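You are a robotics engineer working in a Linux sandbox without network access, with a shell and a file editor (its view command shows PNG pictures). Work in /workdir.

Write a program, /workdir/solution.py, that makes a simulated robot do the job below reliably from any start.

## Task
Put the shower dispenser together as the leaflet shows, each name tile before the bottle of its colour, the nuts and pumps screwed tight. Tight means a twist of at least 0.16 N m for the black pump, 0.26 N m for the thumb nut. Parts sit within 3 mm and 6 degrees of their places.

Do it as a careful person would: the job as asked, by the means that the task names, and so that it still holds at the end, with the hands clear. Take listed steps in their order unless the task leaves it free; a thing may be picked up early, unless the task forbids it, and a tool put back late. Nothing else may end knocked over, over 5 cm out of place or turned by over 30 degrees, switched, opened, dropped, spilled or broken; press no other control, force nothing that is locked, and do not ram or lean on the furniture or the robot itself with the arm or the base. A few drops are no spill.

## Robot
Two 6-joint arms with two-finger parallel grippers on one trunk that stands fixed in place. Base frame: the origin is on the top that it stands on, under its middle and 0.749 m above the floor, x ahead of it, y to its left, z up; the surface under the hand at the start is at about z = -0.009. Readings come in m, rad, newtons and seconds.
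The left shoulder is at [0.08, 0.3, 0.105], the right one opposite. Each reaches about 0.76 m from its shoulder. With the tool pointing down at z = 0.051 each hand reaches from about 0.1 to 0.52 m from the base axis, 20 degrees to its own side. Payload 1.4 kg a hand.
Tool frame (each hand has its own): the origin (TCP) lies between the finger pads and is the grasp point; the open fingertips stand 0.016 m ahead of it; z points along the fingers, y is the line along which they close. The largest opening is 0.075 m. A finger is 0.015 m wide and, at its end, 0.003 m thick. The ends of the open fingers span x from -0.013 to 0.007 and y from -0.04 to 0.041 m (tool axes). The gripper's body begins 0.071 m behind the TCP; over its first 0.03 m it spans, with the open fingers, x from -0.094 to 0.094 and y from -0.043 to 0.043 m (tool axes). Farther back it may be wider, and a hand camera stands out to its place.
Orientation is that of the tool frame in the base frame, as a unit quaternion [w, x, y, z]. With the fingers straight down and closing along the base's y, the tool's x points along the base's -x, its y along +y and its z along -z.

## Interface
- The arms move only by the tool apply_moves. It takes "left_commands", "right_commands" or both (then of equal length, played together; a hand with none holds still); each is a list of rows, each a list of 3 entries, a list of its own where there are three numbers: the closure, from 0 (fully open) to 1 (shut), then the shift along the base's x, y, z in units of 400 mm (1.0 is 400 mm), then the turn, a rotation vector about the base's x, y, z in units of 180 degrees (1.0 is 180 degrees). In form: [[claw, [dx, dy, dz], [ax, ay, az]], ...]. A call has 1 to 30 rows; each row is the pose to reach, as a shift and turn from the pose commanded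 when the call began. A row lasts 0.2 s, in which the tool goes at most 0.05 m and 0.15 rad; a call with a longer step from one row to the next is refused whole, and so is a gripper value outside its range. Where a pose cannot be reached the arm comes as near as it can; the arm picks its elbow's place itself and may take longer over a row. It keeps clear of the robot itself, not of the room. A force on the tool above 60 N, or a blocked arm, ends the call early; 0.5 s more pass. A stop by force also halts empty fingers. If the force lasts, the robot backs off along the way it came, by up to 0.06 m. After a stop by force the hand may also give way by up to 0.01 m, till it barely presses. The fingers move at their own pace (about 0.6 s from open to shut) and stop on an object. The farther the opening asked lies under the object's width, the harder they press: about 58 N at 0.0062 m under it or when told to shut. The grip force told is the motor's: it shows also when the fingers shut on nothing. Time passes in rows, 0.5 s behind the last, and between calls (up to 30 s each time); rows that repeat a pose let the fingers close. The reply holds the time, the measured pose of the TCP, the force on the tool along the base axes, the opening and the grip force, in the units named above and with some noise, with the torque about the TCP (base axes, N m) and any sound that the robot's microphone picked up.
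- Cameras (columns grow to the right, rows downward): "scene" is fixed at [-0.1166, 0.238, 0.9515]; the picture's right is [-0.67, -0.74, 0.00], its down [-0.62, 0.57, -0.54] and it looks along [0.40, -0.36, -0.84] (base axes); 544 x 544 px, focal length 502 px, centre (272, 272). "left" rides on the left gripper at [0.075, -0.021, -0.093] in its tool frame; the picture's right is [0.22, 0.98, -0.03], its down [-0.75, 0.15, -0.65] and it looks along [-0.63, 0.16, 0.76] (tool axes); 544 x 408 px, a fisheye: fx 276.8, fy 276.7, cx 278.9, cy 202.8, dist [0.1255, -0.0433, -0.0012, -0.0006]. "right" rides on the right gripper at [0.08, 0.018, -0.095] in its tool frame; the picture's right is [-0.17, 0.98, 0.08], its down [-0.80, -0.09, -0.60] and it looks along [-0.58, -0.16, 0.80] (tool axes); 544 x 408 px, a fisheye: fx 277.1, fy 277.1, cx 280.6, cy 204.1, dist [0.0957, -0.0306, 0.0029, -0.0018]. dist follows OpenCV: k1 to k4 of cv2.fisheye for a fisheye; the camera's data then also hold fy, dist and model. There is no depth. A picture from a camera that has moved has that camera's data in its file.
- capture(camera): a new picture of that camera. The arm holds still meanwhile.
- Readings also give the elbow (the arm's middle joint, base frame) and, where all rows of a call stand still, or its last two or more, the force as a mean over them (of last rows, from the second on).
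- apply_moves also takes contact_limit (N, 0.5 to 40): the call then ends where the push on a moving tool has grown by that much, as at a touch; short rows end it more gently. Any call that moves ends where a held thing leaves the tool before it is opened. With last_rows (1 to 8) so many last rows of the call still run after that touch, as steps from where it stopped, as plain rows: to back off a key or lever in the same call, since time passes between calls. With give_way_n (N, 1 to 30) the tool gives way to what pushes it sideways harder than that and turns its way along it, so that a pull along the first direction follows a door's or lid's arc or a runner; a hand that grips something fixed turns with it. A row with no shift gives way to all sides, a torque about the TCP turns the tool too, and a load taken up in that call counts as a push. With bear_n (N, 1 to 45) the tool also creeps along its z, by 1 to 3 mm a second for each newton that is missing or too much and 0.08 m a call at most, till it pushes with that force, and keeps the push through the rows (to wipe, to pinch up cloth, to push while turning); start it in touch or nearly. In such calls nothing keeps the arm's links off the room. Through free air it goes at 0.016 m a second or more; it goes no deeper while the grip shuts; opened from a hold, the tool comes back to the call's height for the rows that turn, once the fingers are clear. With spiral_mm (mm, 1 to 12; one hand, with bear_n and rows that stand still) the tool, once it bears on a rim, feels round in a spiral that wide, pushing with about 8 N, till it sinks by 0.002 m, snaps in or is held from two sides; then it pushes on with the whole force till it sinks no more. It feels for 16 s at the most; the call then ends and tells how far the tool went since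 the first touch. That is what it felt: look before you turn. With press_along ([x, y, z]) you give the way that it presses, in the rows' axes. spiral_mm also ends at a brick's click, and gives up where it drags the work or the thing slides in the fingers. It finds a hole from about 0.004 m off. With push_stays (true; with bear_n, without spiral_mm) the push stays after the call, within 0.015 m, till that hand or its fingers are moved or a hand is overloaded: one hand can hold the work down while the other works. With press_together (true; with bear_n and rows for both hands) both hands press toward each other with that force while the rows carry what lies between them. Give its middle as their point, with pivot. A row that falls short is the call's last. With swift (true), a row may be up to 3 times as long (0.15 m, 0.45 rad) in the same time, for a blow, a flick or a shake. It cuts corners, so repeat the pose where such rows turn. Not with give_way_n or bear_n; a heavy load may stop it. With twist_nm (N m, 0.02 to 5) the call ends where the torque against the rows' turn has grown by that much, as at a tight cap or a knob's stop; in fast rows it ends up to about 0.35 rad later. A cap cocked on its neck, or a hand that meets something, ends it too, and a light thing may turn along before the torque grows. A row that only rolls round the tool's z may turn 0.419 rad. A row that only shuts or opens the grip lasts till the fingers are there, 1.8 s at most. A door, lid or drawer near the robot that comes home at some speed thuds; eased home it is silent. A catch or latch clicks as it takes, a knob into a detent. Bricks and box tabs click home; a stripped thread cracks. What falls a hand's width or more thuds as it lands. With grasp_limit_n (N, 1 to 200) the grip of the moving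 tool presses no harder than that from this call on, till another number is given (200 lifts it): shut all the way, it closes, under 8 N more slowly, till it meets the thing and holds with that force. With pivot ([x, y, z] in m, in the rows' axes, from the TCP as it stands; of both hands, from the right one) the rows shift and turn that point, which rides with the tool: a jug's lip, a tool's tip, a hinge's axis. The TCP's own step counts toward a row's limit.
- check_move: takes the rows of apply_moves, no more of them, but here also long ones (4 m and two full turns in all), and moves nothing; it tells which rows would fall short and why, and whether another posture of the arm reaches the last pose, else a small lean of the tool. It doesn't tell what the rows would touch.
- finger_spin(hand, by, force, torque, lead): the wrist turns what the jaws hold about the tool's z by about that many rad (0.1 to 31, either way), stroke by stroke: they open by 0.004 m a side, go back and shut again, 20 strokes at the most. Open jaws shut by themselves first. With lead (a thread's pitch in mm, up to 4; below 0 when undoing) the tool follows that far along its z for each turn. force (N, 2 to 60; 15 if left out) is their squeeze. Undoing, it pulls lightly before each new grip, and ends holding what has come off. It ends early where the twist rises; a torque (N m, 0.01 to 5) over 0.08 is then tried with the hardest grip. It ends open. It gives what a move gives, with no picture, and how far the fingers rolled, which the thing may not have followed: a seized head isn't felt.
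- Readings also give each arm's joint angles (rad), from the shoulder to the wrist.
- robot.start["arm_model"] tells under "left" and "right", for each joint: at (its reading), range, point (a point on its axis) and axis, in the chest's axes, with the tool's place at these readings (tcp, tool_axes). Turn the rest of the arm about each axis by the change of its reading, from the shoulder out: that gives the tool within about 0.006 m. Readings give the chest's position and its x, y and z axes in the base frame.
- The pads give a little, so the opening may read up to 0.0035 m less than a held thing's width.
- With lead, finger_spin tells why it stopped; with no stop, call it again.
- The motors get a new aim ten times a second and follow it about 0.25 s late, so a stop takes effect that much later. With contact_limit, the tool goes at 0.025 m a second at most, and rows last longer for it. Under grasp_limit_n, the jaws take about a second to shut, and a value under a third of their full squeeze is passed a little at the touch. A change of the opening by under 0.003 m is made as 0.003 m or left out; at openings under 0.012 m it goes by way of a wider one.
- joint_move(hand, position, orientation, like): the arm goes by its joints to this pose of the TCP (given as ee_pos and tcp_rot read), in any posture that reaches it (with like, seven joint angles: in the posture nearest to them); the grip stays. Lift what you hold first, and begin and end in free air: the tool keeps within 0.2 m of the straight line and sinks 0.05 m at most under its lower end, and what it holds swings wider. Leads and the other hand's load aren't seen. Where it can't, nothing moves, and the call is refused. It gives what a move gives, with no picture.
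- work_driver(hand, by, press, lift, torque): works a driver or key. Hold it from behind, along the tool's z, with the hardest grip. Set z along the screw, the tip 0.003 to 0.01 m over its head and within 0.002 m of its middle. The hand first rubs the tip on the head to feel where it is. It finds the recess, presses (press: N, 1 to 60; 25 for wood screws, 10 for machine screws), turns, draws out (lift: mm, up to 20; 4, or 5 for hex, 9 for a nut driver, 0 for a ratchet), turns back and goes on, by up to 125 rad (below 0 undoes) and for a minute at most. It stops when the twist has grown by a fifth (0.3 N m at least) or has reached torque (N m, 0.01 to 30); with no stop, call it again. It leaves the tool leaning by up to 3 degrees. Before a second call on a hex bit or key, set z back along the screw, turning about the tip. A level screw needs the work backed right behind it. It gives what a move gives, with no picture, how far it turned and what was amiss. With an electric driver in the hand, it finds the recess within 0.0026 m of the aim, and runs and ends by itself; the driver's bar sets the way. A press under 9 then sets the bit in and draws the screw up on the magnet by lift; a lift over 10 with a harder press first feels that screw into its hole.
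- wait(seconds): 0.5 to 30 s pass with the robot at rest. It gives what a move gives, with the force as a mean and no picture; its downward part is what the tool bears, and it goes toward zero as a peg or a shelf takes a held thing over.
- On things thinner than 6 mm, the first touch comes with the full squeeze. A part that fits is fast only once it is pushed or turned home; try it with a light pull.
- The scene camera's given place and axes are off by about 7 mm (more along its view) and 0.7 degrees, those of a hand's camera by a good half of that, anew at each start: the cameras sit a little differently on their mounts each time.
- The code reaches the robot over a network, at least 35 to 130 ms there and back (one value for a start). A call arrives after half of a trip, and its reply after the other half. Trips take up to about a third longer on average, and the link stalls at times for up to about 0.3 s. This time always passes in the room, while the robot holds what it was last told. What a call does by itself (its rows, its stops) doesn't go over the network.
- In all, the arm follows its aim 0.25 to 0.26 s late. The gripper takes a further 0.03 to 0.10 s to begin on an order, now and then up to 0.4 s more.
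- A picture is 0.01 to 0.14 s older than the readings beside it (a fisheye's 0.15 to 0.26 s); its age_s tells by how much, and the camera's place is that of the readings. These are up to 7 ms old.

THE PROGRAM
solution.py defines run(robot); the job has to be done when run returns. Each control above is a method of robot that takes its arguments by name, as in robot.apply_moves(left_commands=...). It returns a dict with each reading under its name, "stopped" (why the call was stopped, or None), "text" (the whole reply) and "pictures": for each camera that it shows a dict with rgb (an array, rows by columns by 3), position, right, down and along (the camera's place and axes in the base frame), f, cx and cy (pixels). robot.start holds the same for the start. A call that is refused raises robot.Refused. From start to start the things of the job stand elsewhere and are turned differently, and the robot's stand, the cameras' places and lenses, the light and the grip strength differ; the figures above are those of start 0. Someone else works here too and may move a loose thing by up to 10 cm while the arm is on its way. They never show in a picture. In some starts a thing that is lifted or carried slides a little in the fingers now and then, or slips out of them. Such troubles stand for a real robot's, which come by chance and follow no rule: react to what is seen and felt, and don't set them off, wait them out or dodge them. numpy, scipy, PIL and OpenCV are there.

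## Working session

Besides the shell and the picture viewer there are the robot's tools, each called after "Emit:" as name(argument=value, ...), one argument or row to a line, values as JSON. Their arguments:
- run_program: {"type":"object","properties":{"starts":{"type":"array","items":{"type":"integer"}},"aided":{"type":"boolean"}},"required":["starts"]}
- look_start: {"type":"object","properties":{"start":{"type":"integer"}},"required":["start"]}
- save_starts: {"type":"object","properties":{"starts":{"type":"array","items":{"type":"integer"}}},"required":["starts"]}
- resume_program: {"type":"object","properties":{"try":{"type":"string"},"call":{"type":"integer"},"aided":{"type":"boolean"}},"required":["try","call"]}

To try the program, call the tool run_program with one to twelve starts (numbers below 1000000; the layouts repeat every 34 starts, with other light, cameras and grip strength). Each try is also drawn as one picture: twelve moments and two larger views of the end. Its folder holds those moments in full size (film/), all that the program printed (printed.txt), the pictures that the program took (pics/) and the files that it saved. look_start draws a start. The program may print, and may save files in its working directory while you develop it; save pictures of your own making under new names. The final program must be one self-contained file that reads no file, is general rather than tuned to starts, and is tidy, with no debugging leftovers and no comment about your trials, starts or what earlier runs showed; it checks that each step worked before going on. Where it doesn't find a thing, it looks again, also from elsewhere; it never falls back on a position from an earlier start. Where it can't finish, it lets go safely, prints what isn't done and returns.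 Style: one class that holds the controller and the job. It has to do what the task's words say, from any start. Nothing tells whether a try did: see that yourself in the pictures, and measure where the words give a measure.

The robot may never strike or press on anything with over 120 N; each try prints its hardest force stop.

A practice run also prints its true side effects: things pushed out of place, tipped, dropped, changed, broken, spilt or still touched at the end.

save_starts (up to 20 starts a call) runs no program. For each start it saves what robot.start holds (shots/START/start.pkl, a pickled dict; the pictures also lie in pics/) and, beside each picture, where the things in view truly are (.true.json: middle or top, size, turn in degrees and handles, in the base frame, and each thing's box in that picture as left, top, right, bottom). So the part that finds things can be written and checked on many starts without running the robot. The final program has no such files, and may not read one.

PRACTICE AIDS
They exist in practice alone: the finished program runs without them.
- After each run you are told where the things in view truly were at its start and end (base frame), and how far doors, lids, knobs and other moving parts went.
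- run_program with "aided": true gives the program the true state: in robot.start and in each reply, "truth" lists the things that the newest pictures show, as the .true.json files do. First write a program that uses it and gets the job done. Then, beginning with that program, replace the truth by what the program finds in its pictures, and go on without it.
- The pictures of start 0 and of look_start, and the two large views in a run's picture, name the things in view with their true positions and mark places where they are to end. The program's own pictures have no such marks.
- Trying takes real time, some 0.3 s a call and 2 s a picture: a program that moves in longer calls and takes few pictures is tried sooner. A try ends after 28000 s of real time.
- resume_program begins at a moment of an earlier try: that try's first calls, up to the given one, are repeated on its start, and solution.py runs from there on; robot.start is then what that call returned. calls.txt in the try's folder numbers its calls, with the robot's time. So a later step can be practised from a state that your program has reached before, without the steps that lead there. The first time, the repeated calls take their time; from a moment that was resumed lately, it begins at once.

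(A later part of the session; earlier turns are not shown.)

View /workdir/v/m0.jpg

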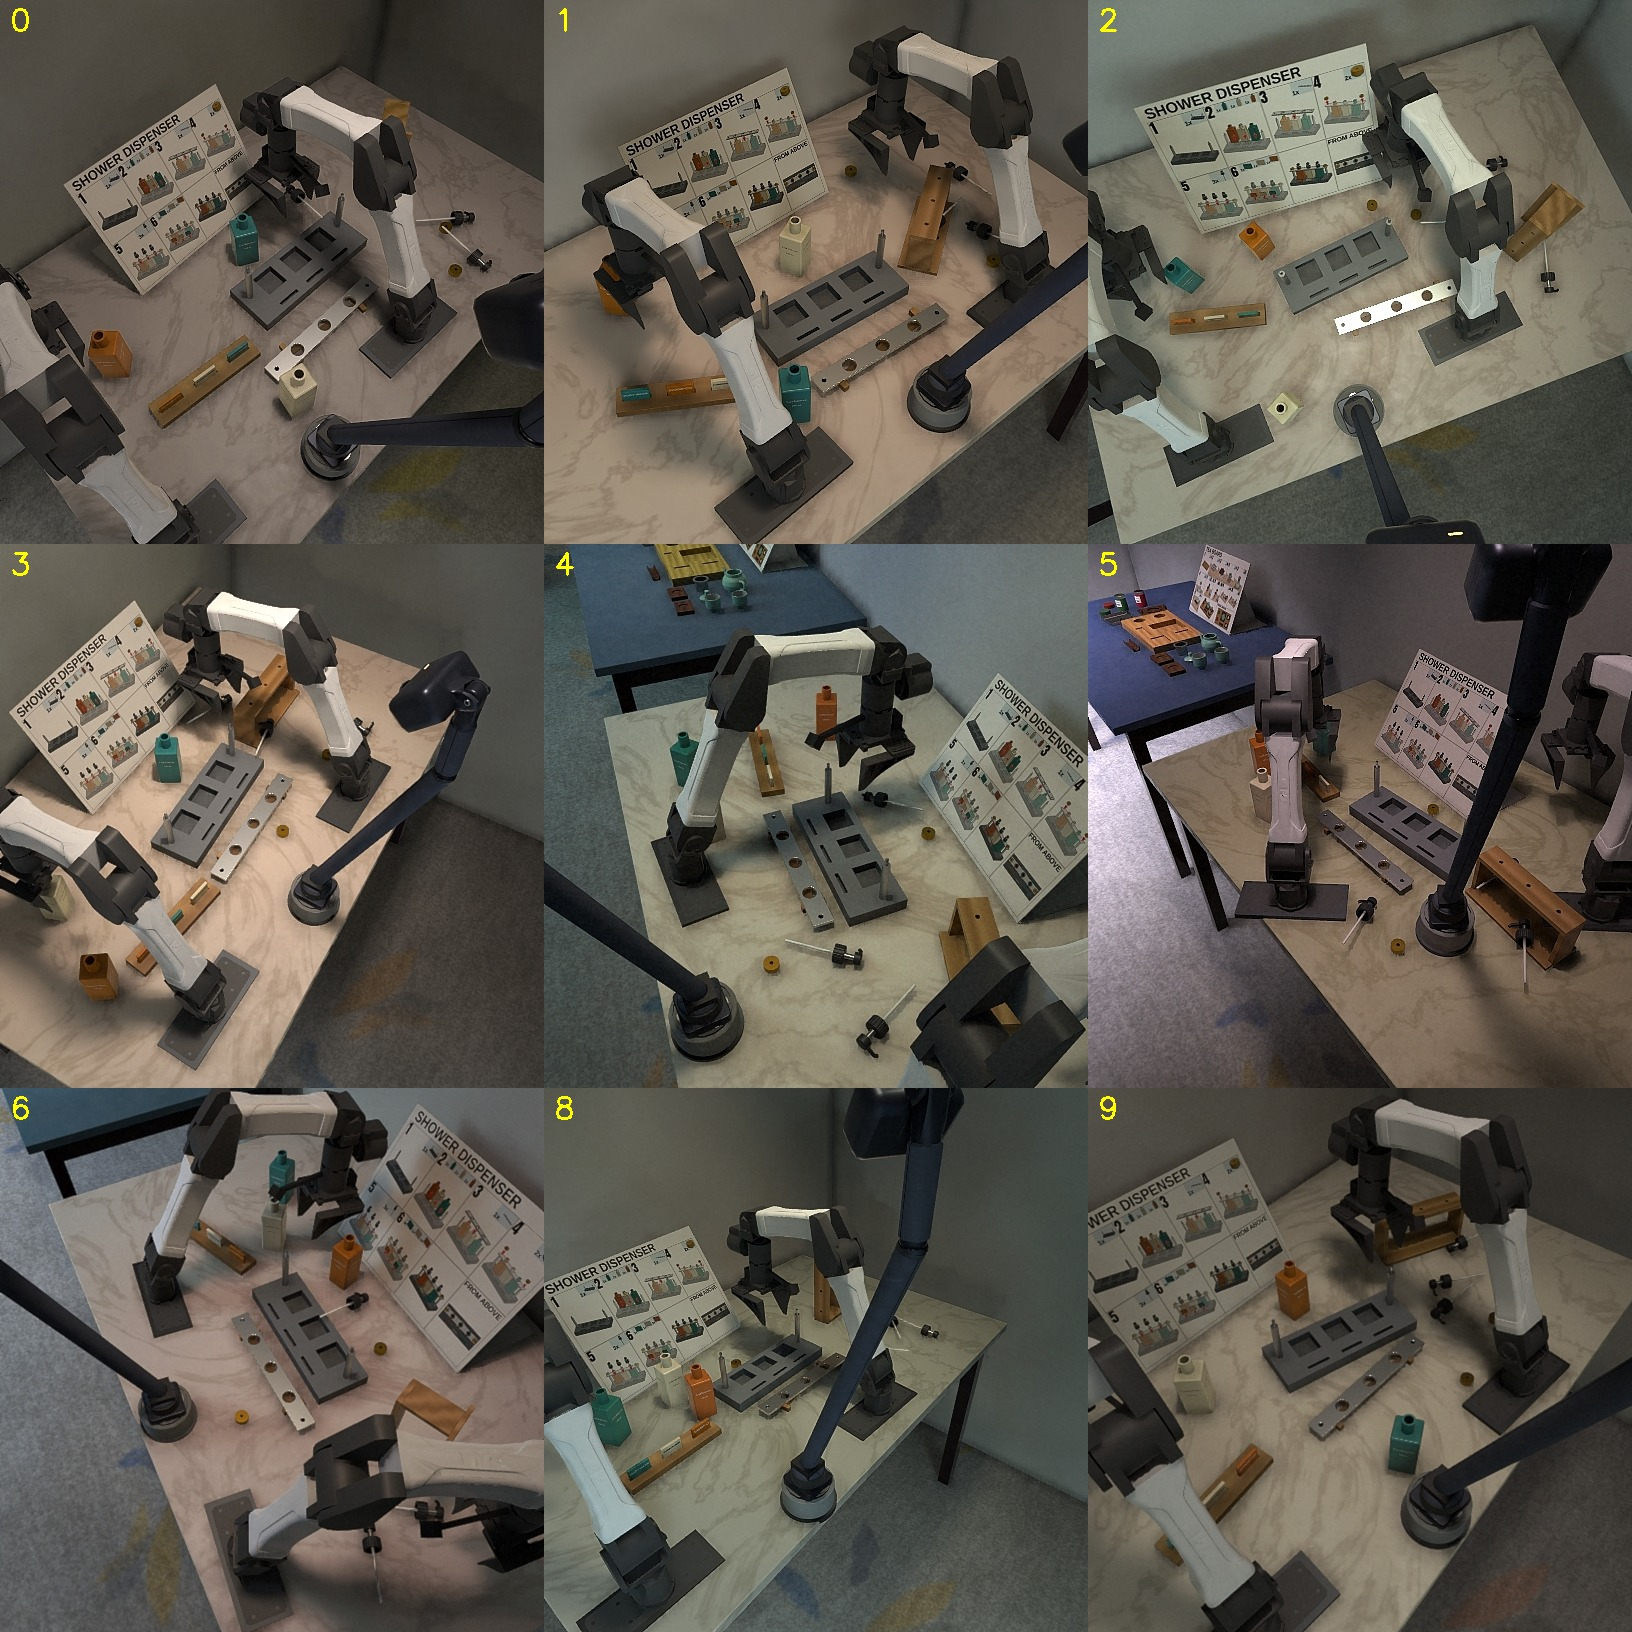

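View /workdir/v/m1.jpg

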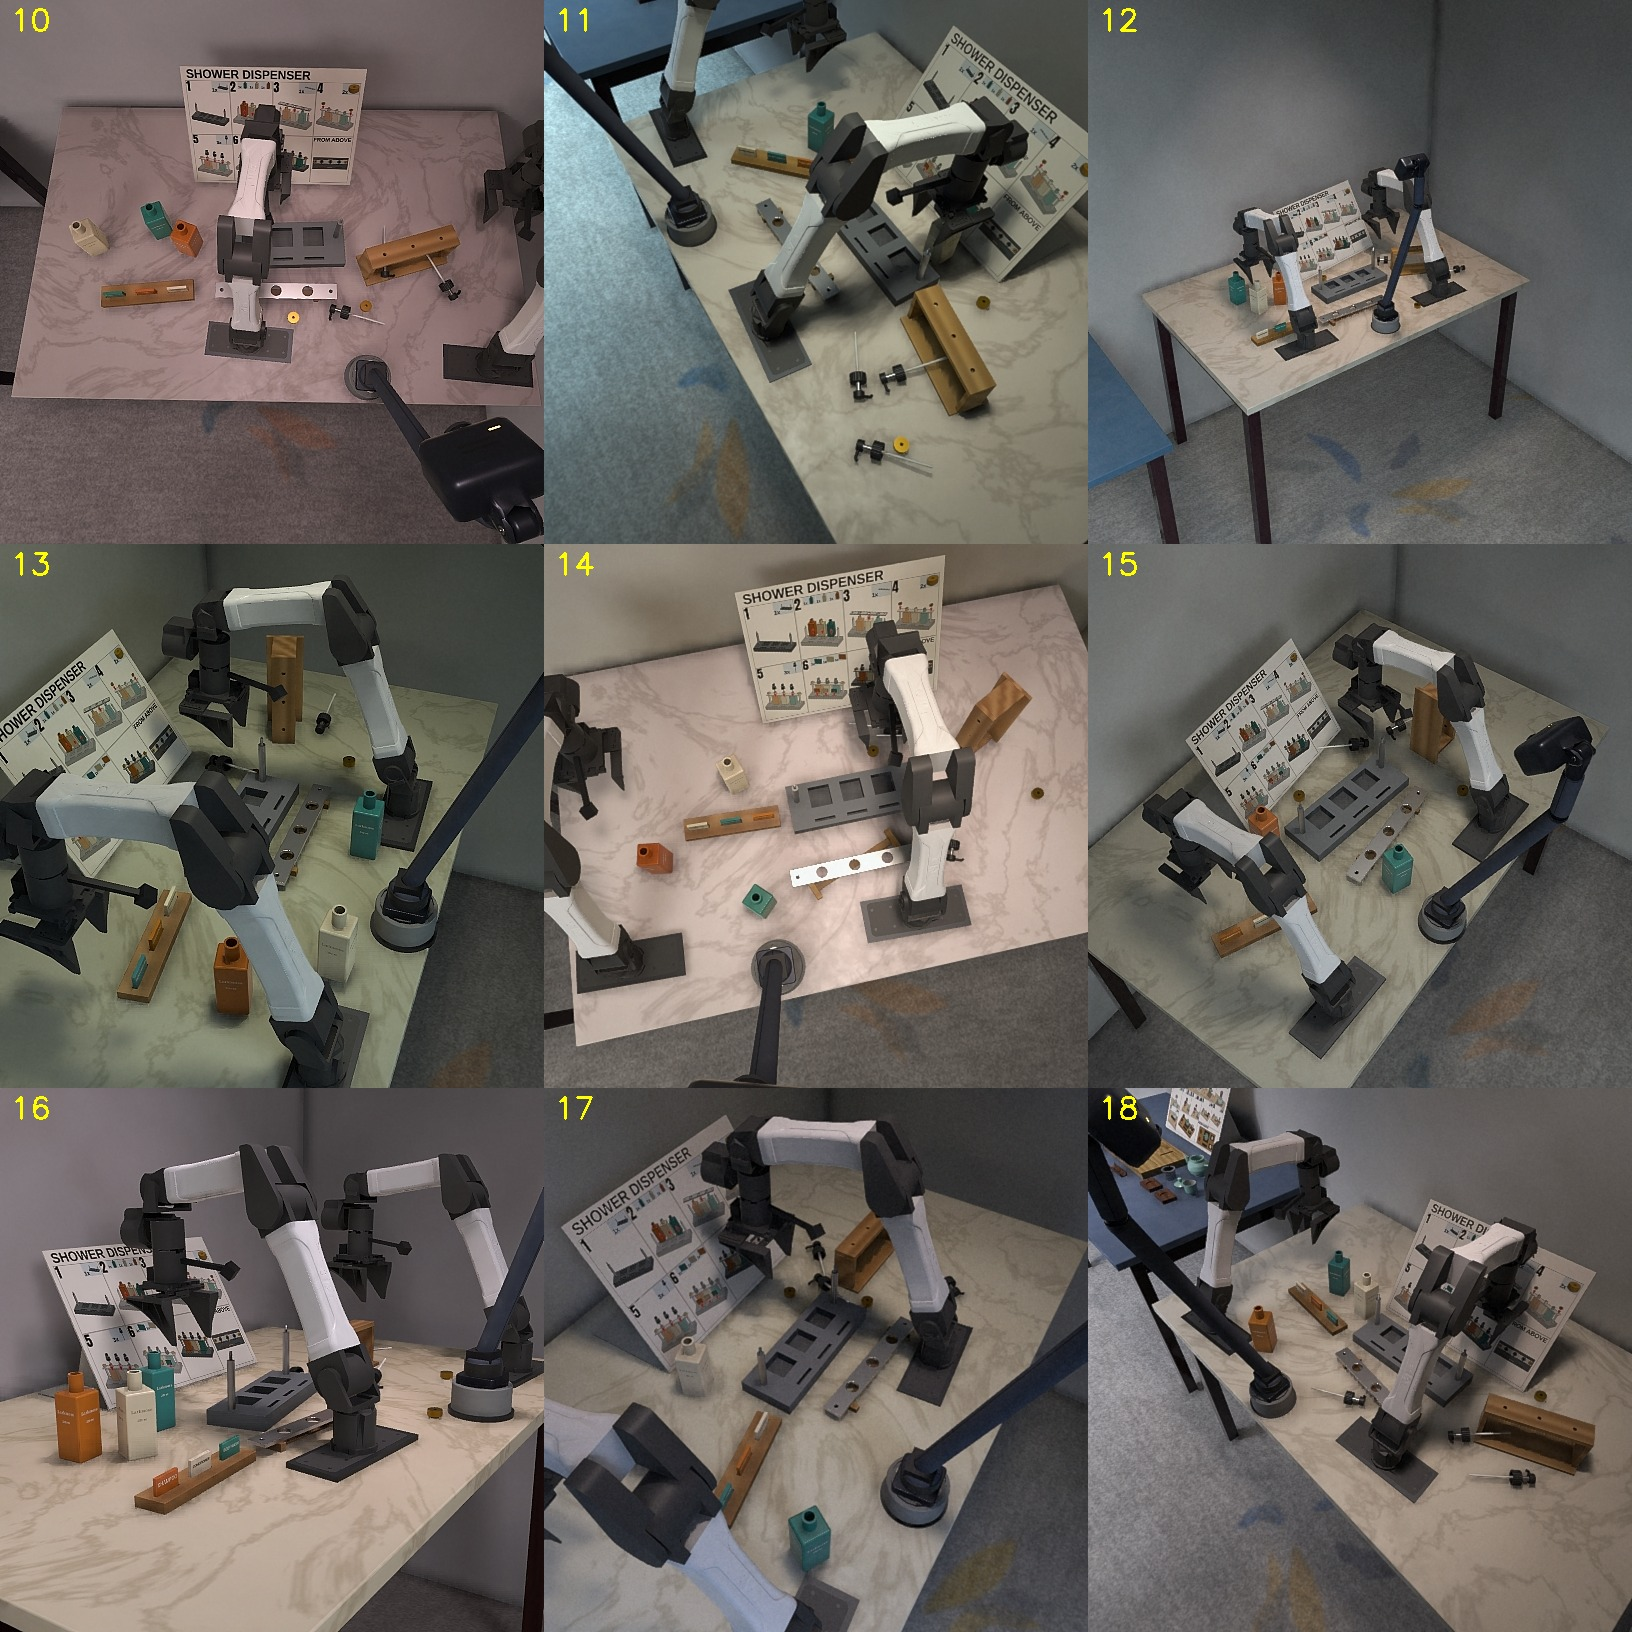

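```bash
cd /workdir
cat > lay.py <<'E'
import json,os,cv2,numpy as np,sys
def things(i):
    seen=set();out=[]
    for c in ('scene','left','right'):
        for t in json.load(open(f'/workdir/shots/{i}/pics/000_{c}.true.json'))['things']:
            key=(t['name'],tuple(t['centre']))
            if key in seen: continue
            seen.add(key);out.append(t)
    return out
def draw(i,S=230):
    W,H=int(1.7*S),int(0.95*S)
    im=np.full((H,W,3),255,np.uint8)
    P=lambda x,y:(int((0.85-y)*S),int((0.8-x)*S))
    col={'orange':(0,120,255),'cream':(100,200,200),'teal':(160,160,0),'black':(0,0,0),'thumb':(0,0,255),'locking':(200,0,200),'dispenser':(90,90,90),'tile':(30,80,130),'pump':(30,80,130),'bar':(30,80,130),'leaflet':(255,0,0)}
    for y in(.3,-.3):
        cv2.circle(im,P(.06,y),int(.04*S),(0,0,0),-1)
        cv2.circle(im,P(.06,y),int(.48*S),(200,200,200),1)
    cv2.circle(im,P(0,0),int(.05*S),(100,0,0),-1)
    for t in things(i):
        c=t['centre'];s=t['size'];a=np.radians(t['yaw']);k=col[t['name'].split()[0]]
        if t['name']=='black pump':
            cv2.circle(im,P(c[0],c[1]),5,k,-1);continue
        if t['name']=='pump holder' and t['tilt']==90:
            cv2.circle(im,P(c[0],c[1]),int(.06*S),k,2 if t['foot_top_z'][1]>.15 else 1);continue
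        u=np.array([np.cos(a),np.sin(a)])*s[0]/2;v=np.array([-np.sin(a),np.cos(a)])*s[1]/2
        pts=np.array([P(*(np.array(c[:2])+e*u+f*v)) for e,f in((1,1),(1,-1),(-1,-1),(-1,1))])
        if 'bottle' in t['name'] or 'nut' in t['name']: cv2.fillPoly(im,[pts],k)
        else: cv2.polylines(im,[pts],True,k,1)
    cv2.putText(im,str(i),(5,20),0,.7,(0,0,0),2);cv2.rectangle(im,(0,0),(W-1,H-1),(0,0,0),1)
    return im
if __name__=='__main__':
    ids=[i if i!=7 else 41 for i in range(34)]+[34,35]
    ims=[draw(i) for i in ids]
    cv2.imwrite('v/lay.png',np.vstack([np.hstack(ims[j:j+4]) for j in range(0,36,4)]))
E
python3 lay.py
```

```text
(no output)
```

View /workdir/v/lay.png

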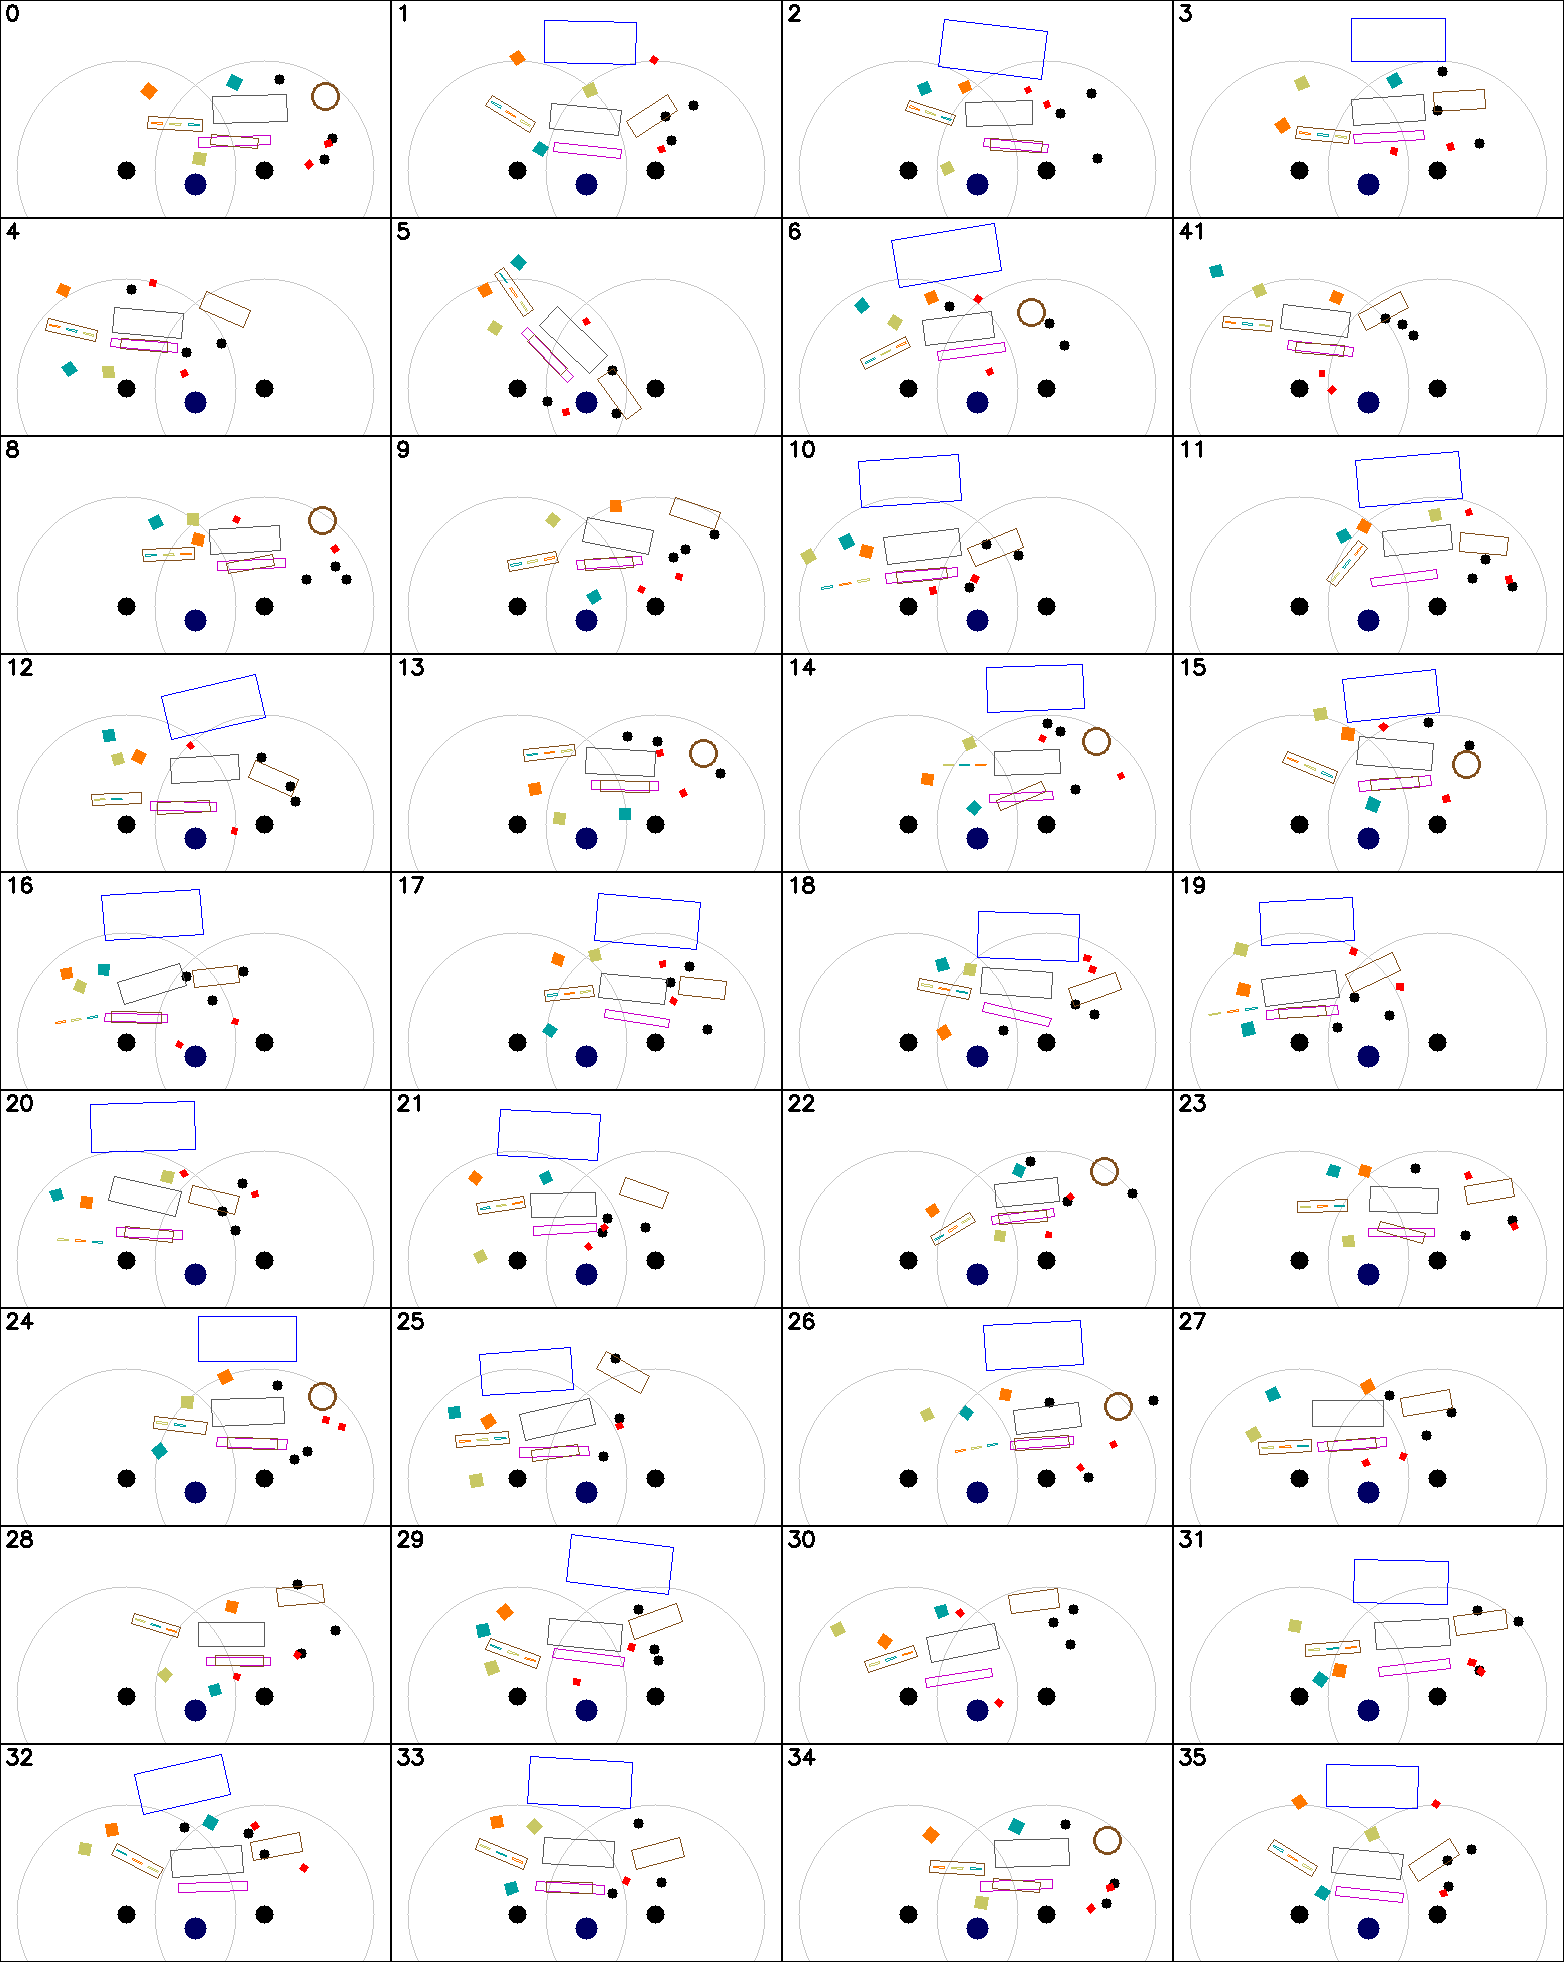

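```bash
cd /workdir && cat > solution.py <<'E'
import time, numpy as np, os
def run(robot):
    print(os.getcwd(), [a for a in dir(robot) if not a.startswith('_')])
    def show(r, t):
        print('---', round(time.time()-t,2), [k for k in r.keys()], list(r['pictures'].keys()))
        print(r['text'])
    t=time.time()
    rows=[[0,[-0.01*(i+1)/0.4,0,0.005*(i+1)/0.4],[0,0,0]] for i in range(10)]
    r=robot.apply_moves(left_commands=rows,right_commands=rows); show(r,t)
    t=time.time(); r=robot.capture(camera='right'); show(r,t)
    print(r.get('truth'))
    t=time.time(); r=robot.capture(camera='scene'); print(time.time()-t)
    t=time.time()
    r=robot.check_move(right_commands=[[0,[0,0,0.01*(i+1)/0.4],[0,0,0]] for i in range(5)]); show(r,t)
    t=time.time(); r=robot.apply_moves(right_commands=[[1,[0,0,0],[0,0,0]]]); show(r,t)
    r=robot.capture(camera='right')
    t=time.time(); r=robot.wait(seconds=10); print(time.time()-t)
E
```

```text
(no output)
```

Emit:
run_program(
  starts=[0],
  aided=true,
)

```text
start 0: the program ran to its end; ended at 15 s after 7 calls; force stops 0; side effects: none; picture: runs/003_start0/film.png
truly, at the start (base frame, m): orange bottle middle [0.406, 0.202, 0.062], turned 49.0 degrees; orange name tile middle [0.264, 0.168, 0.015], turned -93.0 degrees; cream bottle middle [0.109, -0.017, 0.062], turned -9.0 degrees; cream name tile middle [0.26, 0.088, 0.015], turned -93.0 degrees; teal bottle middle [0.442, -0.17, 0.062], turned -24.0 degrees; teal name tile middle [0.257, 0.007, 0.015], turned 87.0 degrees; locking bar middle [0.185, -0.17, 0.007], turned 92.0 degrees; black pump middle [0.107, -0.559, 0.012], turned -120.0 degrees; black pump middle [0.198, -0.595, 0.004], turned -37.0 degrees; black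 pump middle [0.455, -0.367, 0.01], turned 59.0 degrees; thumb nut middle [0.085, -0.492, -0.001], turned 129.0 degrees; thumb nut middle [0.176, -0.577, -0.001], turned -165.0 degrees; dispenser stand middle [0.326, -0.236, 0.061], turned -88.0 degrees; tile holder middle [0.26, 0.088, -0.001], turned -93.0 degrees; pump holder middle [0.382, -0.567, 0.104], turned -57.0 degrees; bar rest middle [0.185, -0.17, -0.003], turned -95.0 degrees
truly, at the end (base frame, m): orange bottle middle [0.406, 0.202, 0.062], turned 49.0 degrees; orange name tile middle [0.264, 0.168, 0.015], turned -93.0 degrees; cream bottle middle [0.109, -0.017, 0.062], turned -9.0 degrees; cream name tile middle [0.26, 0.088, 0.015], turned -93.0 degrees; teal bottle middle [0.442, -0.17, 0.062], turned -24.0 degrees; teal name tile middle [0.257, 0.007, 0.015], turned 87.0 degrees; locking bar middle [0.185, -0.17, 0.007], turned 92.0 degrees; black pump middle [0.107, -0.559, 0.012], turned -120.0 degrees; black pump middle [0.198, -0.595, 0.004], turned -37.0 degrees; black pump middle [0.455, -0.367, 0.01], turned 59.0 degrees; thumb nut middle [0.085, -0.492, -0.001], turned 129.0 degrees; thumb nut middle [0.176, -0.577, -0.001], turned -165.0 degrees; dispenser stand middle [0.326, -0.236, 0.061], turned -88.0 degrees; bar rest middle [0.185, -0.17, -0.003], turned -95.0 degrees; tile holder middle [0.26, 0.088, -0.001], turned -93.0 degrees; pump holder middle [0.382, -0.567, 0.104], turned -57.0 degrees
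t': 0, 'foot_top_z': [-0.009, 0.007]}, {'name': 'thumb nut', 'centre': [0.176, -0.577, -0.001], 'size': [0.029, 0.028, 0.016], 'yaw': -165.0, 'tilt': 0, 'foot_top_z': [-0.009, 0.007]}, {'name': 'dispenser stand', 'centre': [0.326, -0.236, 0.061], 'size': [0.324, 0.119, 0.14], 'yaw': -88.0, 'tilt': 0, 'foot_top_z': [-0.009, 0.131]}, {'name': 'bar rest', 'centre': [0.185, -0.17, -0.003], 'size': [0.206, 0.046, 0.013], 'yaw': -95.0, 'tilt': 0, 'foot_top_z': [-0.009, 0.004]}, {'name': 'tile holder', 'centre': [0.26, 0.088, -0.001], 'size': [0.237, 0.054, 0.017], 'yaw': -93.0, 'tilt': 0, 'foot_top_z': [-0.009, 0.008]}, {'name': 'pump holder', 'centre': [0.382, -0.567, 0.104], 'size': [0.227, 0.086, 0.108], 'yaw': -57.0, 'tilt': 90, 'foot_top_z': [-0.009, 0.217]}]
0.397266149520874
--- 0.09 ['stopped', 'text', 'right hand would fall short', 'truth', 'pictures'] []
right hand would fall short: row 1, 2, 3, 4, 5 (row 1: joint 4 at its end (1 is at the shoulder); short by 0.004 m and 0.0 rad; no clear posture reaches the last pose from here; it does with the tool turned by [0.0, -0.262, 0.0] rad about the base axes)
--- 0.66 ['stopped', 'text', 'clock', 'left_ee_pos', 'left_tcp_rot', 'left_contact_force', 'left_mean force', 'left_ft_torque', 'left_gripper_width', 'left_finger_force', 'left_joint angles', 'left_elbow', 'right_ee_pos', 'right_tcp_rot', 'right_contact_force', 'right_mean force', 'right_ft_torque', 'right_gripper_width', 'right_finger_force', 'right_joint angles', 'right_elbow', "right joints allow a turn about the tool's z of", 'chest position', 'chest axes', 'truth', 'pictures'] []
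clock: 4.1
left_ee_pos: [0.3056, 0.294, 0.1626]
left_tcp_rot: [0.004, -0.003, 1.0, -0.01]
left_contact_force: [4.1, 0.8, 1.3]
left_mean force: [4.14, 0.37, 2.37]
left_ft_torque: [0.0, -0.09, -0.04]
left_gripper_width: 0.0751
left_finger_force: 0.1
left_joint angles: [0.01, 0.068, 0.0, 1.606, 1.461, 1.552, 0.016]
left_elbow: [0.0982, 0.2999, 0.3681]
right_ee_pos: [0.31, -0.2932, 0.1684]
right_tcp_rot: [0.004, 0.003, 1.0, 0.01]
right_contact_force: [4.6, 0.7, 1.9]
right_mean force: [4.48, -0.16, 1.88]
right_ft_torque: [-0.02, -0.06, -0.01]
right_gripper_width: 0.0
right_finger_force: 43.6
right_joint angles: [0.01, 0.086, 0.0, 1.56, 1.485, 1.55, 0.016]
right_elbow: [0.103, -0.3001, 0.3679]
right joints allow a turn about the tool's z of: [2.094, -2.094]
chest position: [-0.0001, -0.0, 0.1052]
chest axes: [[1.0, 0.0, 0.0], [0.0, 1.0, 0.0], [0.0, 0.0, 1.0]]
4.6888344287872314
```

```bash
cd /workdir; ls -R runs | head -60; cut -c1-600 runs/003_start0/printed.txt | head -36; cat runs/003_start0/calls.txt | cut -c1-300
```

```text
runs:
003_start0

runs/003_start0:
calls.txt
film
film.png
pics
printed.txt
solution.py

runs/003_start0/film:
00_0s.png
01_0s.png
02_3s.png
03_3s.png
04_3s.png
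05_3s.png
06_15s.png
07_15s.png
08_15s.png
09_15s.png
10_15s.png
11_15s.png

runs/003_start0/pics:
000_left.json
000_left.png
000_right.json
000_right.png
000_scene.json
000_scene.png
002_right.json
002_right.png
003_scene.json
003_scene.png
006_right.json
006_right.png
/workdir/runs/003_start0 ['Refused', 'start']
--- 1.26 ['stopped', 'text', 'clock', 'left_ee_pos', 'left_tcp_rot', 'left_contact_force', 'left_ft_torque', 'left_gripper_width', 'left_finger_force', 'left_joint angles', 'left_elbow', 'right_ee_pos', 'right_tcp_rot', 'right_contact_force', 'right_ft_torque', 'right_gripper_width', 'right_finger_force', 'right_joint angles', 'right_elbow', "left joints allow a turn about the tool's z of", "right joints allow a turn about the tool's z of", 'chest position', 'chest axes', 'truth', 'pictures'] []
clock: 2.6
left_ee_pos: [0.3063, 0.2938, 0.1629]
left_tcp_rot: [0.006, -0.002, 1.0, -0.01]
left_contact_force: [4.8, 0.5, 2.1]
left_ft_torque: [0.0, -0.11, -0.05]
left_gripper_width: 0.0751
left_finger_force: 0.1
left_joint angles: [0.01, 0.068, 0.0, 1.604, 1.459, 1.552, 0.016]
left_elbow: [0.0982, 0.2999, 0.3681]
right_ee_pos: [0.3106, -0.2931, 0.1692]
right_tcp_rot: [0.006, 0.003, 1.0, 0.01]
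right_contact_force: [3.1, 0.2, 2.2]
right_ft_torque: [0.02, -0.12, -0.02]
right_gripper_width: 0.0751
right_finger_force: 0.0
right_joint angles: [0.01, 0.086, 0.0, 1.559, 1.484, 1.55, 0.016]
right_elbow: [0.103, -0.3001, 0.3679]
left joints allow a turn about the tool's z of: [2.094, -2.094]
right joints allow a turn about the tool's z of: [2.094, -2.094]
chest position: [-0.0001, -0.0, 0.1052]
chest axes: [[1.0, 0.0, 0.0], [0.0, 1.0, 0.0], [0.0, 0.0, 1.0]]
--- 0.68 ['stopped', 'text', 'taken', 'truth', 'pictures'] ['right']
taken
[{'name': 'orange bottle', 'centre': [0.406, 0.202, 0.062], 'size': [0.052, 0.052, 0.142], 'yaw': 49.0, 'tilt': 0, 'foot_top_z': [-0.009, 0.133]}, {'name': 'orange name tile', 'centre': [0.264, 0.168, 0.015], 'size': [0.05, 0.006, 0.037], 'yaw': -93.0, 'tilt': 0, 'foot_top_z': [-0.003, 0.034]}, {'name': 'cream bottle', 'centre': [0.109, -0.017, 0.062], 'size': [0.052, 0.052, 0.142], 'yaw': -9.0, 'tilt': 0, 'foot_top_z': [-0.009, 0.133]}, {'name': 'cream name tile', 'centre': [0.26, 0.088, 0.015], 'size': [0.05, 0.006, 0.037], 'yaw': -93.0, 'tilt': 0, 'foot_top_z': [-0.003, 0.034]}, {'name': 't
0.397266149520874
--- 0.09 ['stopped', 'text', 'right hand would fall short', 'truth', 'pictures'] []
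right hand would fall short: row 1, 2, 3, 4, 5 (row 1: joint 4 at its end (1 is at the shoulder); short by 0.004 m and 0.0 rad; no clear posture reaches the last pose from here; it does with the tool turned by [0.0, -0.262, 0.0] rad about the base axes)
--- 0.66 ['stopped', 'text', 'clock', 'left_ee_pos', 'left_tcp_rot', 'left_contact_force', 'left_mean force', 'left_ft_torque', 'left_gripper_width', 'left_finger_force', 'left_joint angles', 'left_elbow', 'right_ee_pos', 'right_tcp_rot', 'right_contact_force', 'right_mean force', 'right_ft_torque', 'right_gripper_width', 'right_finger_force', 'right_joint angles', 'right_elbow', "right joints allow a turn about the tool's z of", 'chest position', 'chest axes', 'truth', 'pictures'] []
clock: 4.1
left_ee_pos: [0.3056, 0.294, 0.1626]
left_tcp_rot: [0.004, -0.003, 1.0, -0.01]
left_contact_force: [4.1, 0.8, 1.3]
left_mean force: [4.14, 0.37, 2.37]
left_ft_torque: [0.0, -0.09, -0.04]
1 2.6 s apply_moves
2 2.6 s capture
3 2.7 s capture
4 2.7 s check_move
5 4.1 s apply_moves
6 4.1 s capture
7 14.7 s wait
```

```bash
cd /workdir
mkdir -p dev && cat > dev/kin.py <<'E'
import numpy as np
from scipy.spatial.transform import Rotation as Rot
def rv(v): return Rot.from_rotvec(v).as_matrix()
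def log(R): return Rot.from_matrix(R).as_rotvec()
def unit(v): v=np.asarray(v,float); return v/np.linalg.norm(v)
def quat(q): return Rot.from_quat([q[1],q[2],q[3],q[0]]).as_matrix()
def fk_model(m,q7,chest):
    R=np.eye(3);t=np.zeros(3)
    for a,p,q0,q in zip(m['axis'],m['point'],m['at'],q7):
        if not np.any(a): continue
        Rj=rv(unit(a)*(q-q0));p=np.array(p)
        t=t+R@(p-Rj@p);R=R@Rj
    return t+R@np.array(m['tcp'])+chest,R@np.array(m['tool_axes']).T
E
python3 - <<'E'
import sys;sys.path.insert(0,'/workdir/dev')
from kin import *
import pickle
np.set_printoptions(precision=4,suppress=True,linewidth=150)
for i in (0,1,5,10,12,16,26):
    s=pickle.load(open(f'/workdir/shots/{i}/start.pkl','rb'))
    for h in('left','right'):
        m=s['arm_model'][h]
        P=np.array(m['point']);A=np.array(m['axis']);q=np.array(m['at'])
        R=np.array(m['tool_axes']).T
        # wrist
        t=np.linalg.lstsq(np.c_[A[5],-A[6]],P[6]-P[5],rcond=None)[0]
        W=P[5]+t[0]*A[5]
        u=P[3]-P[1];f=P[4]-P[3];d=W-P[4]
        az=q[0]*A[0][2];e=np.array([np.cos(az),np.sin(az),0])
        a1=np.arctan2(u@e,u[2]);a2=np.arctan2(f@e,f[2]);a3=np.arctan2(d@e,d[2])%(2*np.pi)
        print(i,h,s[h+'_ee_pos'],np.linalg.norm([u,f,d],axis=1),R.T@(np.array(m['tcp'])-W),np.array([a1-q[1],a2-q[1]-q[3],a3-q[1]-q[3]-q[4],np.arctan2(A[1][0],A[1][1])+az]),s['chest position'],P[0])
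    if i==0:
        for h in('left','right'):
            m=s['arm_model'][h]
            print(fk_model(m,[0,0,0,np.pi/2,np.pi/2,np.pi/2,0],np.zeros(3)))
    for h in('left','right'):
        c=s['pictures'][h];R=quat(s[h+'_tcp_rot']);print('   cam',R.T@(c['position']-s[h+'_ee_pos']),R.T@c['along'],R.T@c['right'],c['f'])
    c=s['pictures']['scene'];print('   scene',c['position'],c['f'],c.get('dist'))
E
```

```text
0 left [0.3972, 0.2928, 0.1149] [0.2641 0.2522 0.074 ] [ 0.0441 -0.      0.1663] [-0.0001 -0.24   -0.0007  0.    ] [-0.0001, -0.0, 0.1052] [ 0.06    0.3    -0.0409]
0 right [0.4008, -0.2921, 0.1216] [0.264  0.2523 0.074 ] [0.044  0.     0.1663] [-0.0003 -0.2402  0.0008  0.0001] [-0.0001, -0.0, 0.1052] [ 0.06   -0.3    -0.0409]
(array([0.2809, 0.3   , 0.0837]), array([[-1.    , -0.    , -0.0001],
       [-0.0001,  1.    ,  0.    ],
       [ 0.0001,  0.0001, -1.    ]]))
(array([ 0.281 , -0.3   ,  0.0838]), array([[-1.    ,  0.0001,  0.0001],
       [ 0.0001,  1.    , -0.0001],
       [-0.0002, -0.0001, -1.    ]]))
   cam [ 0.0737 -0.021  -0.0932] [-0.6293  0.1656  0.7593] [ 0.2188  0.9753 -0.0314] 276.8
   cam [ 0.0816  0.0191 -0.0944] [-0.5815 -0.1643  0.7968] [-0.1693  0.9824  0.0789] 277.1
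   scene [-0.1166  0.238   0.9515] 501.8 None
1 left [0.398, 0.292, 0.1156] [0.264  0.2522 0.074 ] [ 0.044  -0.0001  0.1663] [ 0.0001 -0.2403 -0.0005  0.    ] [-0.0, -0.0001, 0.1048] [ 0.06    0.3    -0.0409]
1 right [0.4007, -0.2912, 0.1223] [0.264  0.2523 0.074 ] [ 0.0441 -0.0001  0.1664] [-0.     -0.2405  0.0001  0.    ] [-0.0, -0.0001, 0.1048] [ 0.06   -0.3    -0.0409]
   cam [ 0.0811 -0.0121 -0.0978] [-0.59    0.1733  0.7886] [ 0.1945  0.9785 -0.0694] 270.8
   cam [ 0.0847  0.0156 -0.0918] [-0.6662 -0.1661  0.727 ] [-0.1523  0.9847  0.0853] 264.1
   scene [-0.352   0.6353  1.1305] 747.3 None
5 left [0.3986, 0.2924, 0.1168] [0.2641 0.2522 0.074 ] [ 0.044  -0.      0.1663] [-0.0002 -0.2401  0.     -0.0001] [0.0, -0.0, 0.1051] [ 0.06    0.3    -0.0409]
5 right [0.3071, -0.2938, 0.1243] [0.2641 0.2522 0.074 ] [ 0.044  -0.      0.1663] [-0.0001 -0.24   -0.0007  0.    ] [0.0, -0.0, 0.1051] [ 0.06   -0.3    -0.0409]
   cam [ 0.0869 -0.0119 -0.0985] [-0.6619  0.1354  0.7374] [0.2256 0.9739 0.0236] 266.1
   cam [ 0.0882  0.0173 -0.0965] [-0.7078 -0.0843  0.7014] [-0.1009  0.9948  0.0177] 283.7
   scene [-0.557   0.126   0.7715] 488.6 None
10 left [0.397, 0.2927, 0.1252] [0.264  0.2522 0.074 ] [ 0.044  -0.      0.1664] [-0.0001 -0.2404 -0.0004  0.0001] [-0.0002, -0.0001, 0.105] [ 0.06    0.3    -0.0409]
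10 right [0.4001, -0.2923, 0.1211] [0.2641 0.2523 0.0739] [0.044  0.0001 0.1663] [-0.0001 -0.2397  0.0009 -0.    ] [-0.0002, -0.0001, 0.105] [ 0.06   -0.3    -0.0409]
   cam [ 0.0804 -0.0126 -0.0967] [-0.6338  0.139   0.7609] [0.2633 0.9637 0.0433] 273.1
   cam [ 0.0795  0.0167 -0.0936] [-0.5827 -0.1302  0.8022] [-0.2859  0.9568 -0.0524] 276.3
   scene [-0.0816  0.2156  1.1333] 439.9 None
12 left [0.3988, 0.2955, 0.1051] [0.2641 0.2522 0.074 ] [ 0.044  -0.      0.1662] [ 0.0001 -0.24   -0.0007  0.    ] [-0.0002, -0.0001, 0.1051] [ 0.06    0.3    -0.0409]
12 right [0.3995, -0.2919, 0.1216] [0.264  0.2523 0.074 ] [ 0.0439 -0.      0.1663] [-0.0001 -0.2402  0.0005  0.    ] [-0.0002, -0.0001, 0.1051] [ 0.06   -0.3    -0.0409]
   cam [ 0.0816 -0.0134 -0.0985] [-0.6862  0.1926  0.7015] [ 0.2381  0.9707 -0.0337] 284.3
   cam [ 0.0767  0.0155 -0.0928] [-0.588  -0.1328  0.7979] [-0.2551  0.9666 -0.0271] 274.6
   scene [-1.8113  1.3325  1.5564] 747.3 None
16 left [0.4003, 0.2921, 0.1276] [0.264  0.2523 0.074 ] [ 0.0441 -0.      0.1663] [-0.0002 -0.2402 -0.0005  0.0001] [0.0, -0.0, 0.1049] [ 0.06    0.3    -0.0409]
16 right [0.3996, -0.2927, 0.1288] [0.2641 0.2522 0.0741] [ 0.044  -0.      0.1662] [-0.     -0.2402 -0.001  -0.0001] [0.0, -0.0, 0.1049] [ 0.06   -0.3    -0.0409]
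   cam [ 0.0773 -0.0143 -0.0929] [-0.6666  0.1703  0.7257] [ 0.1826  0.9812 -0.0626] 270.9
   cam [ 0.0826  0.017  -0.095 ] [-0.6517 -0.0877  0.7533] [-0.1619  0.9865 -0.0253] 285.9
   scene [-0.5074  1.1838  0.377 ] 747.3 None
26 left [0.3999, 0.2921, 0.1147] [0.264  0.2522 0.074 ] [0.044  0.     0.1663] [-0.0001 -0.2404 -0.0003 -0.0001] [-0.0001, 0.0, 0.105] [ 0.06    0.3    -0.0409]
26 right [0.399, -0.2942, 0.1218] [0.264  0.2522 0.074 ] [ 0.044  -0.0001  0.1663] [ 0.     -0.2405 -0.     -0.    ] [-0.0001, 0.0, 0.105] [ 0.06   -0.3    -0.0409]
   cam [ 0.0815 -0.0197 -0.0978] [-0.6211  0.0738  0.7803] [0.1372 0.9905 0.0155] 281.1
   cam [ 0.0805  0.0164 -0.094 ] [-0.6813 -0.139   0.7188] [-0.1371  0.9886  0.0613] 276.7
   scene [-0.4486  0.4219  0.7308] 464.6 None
```

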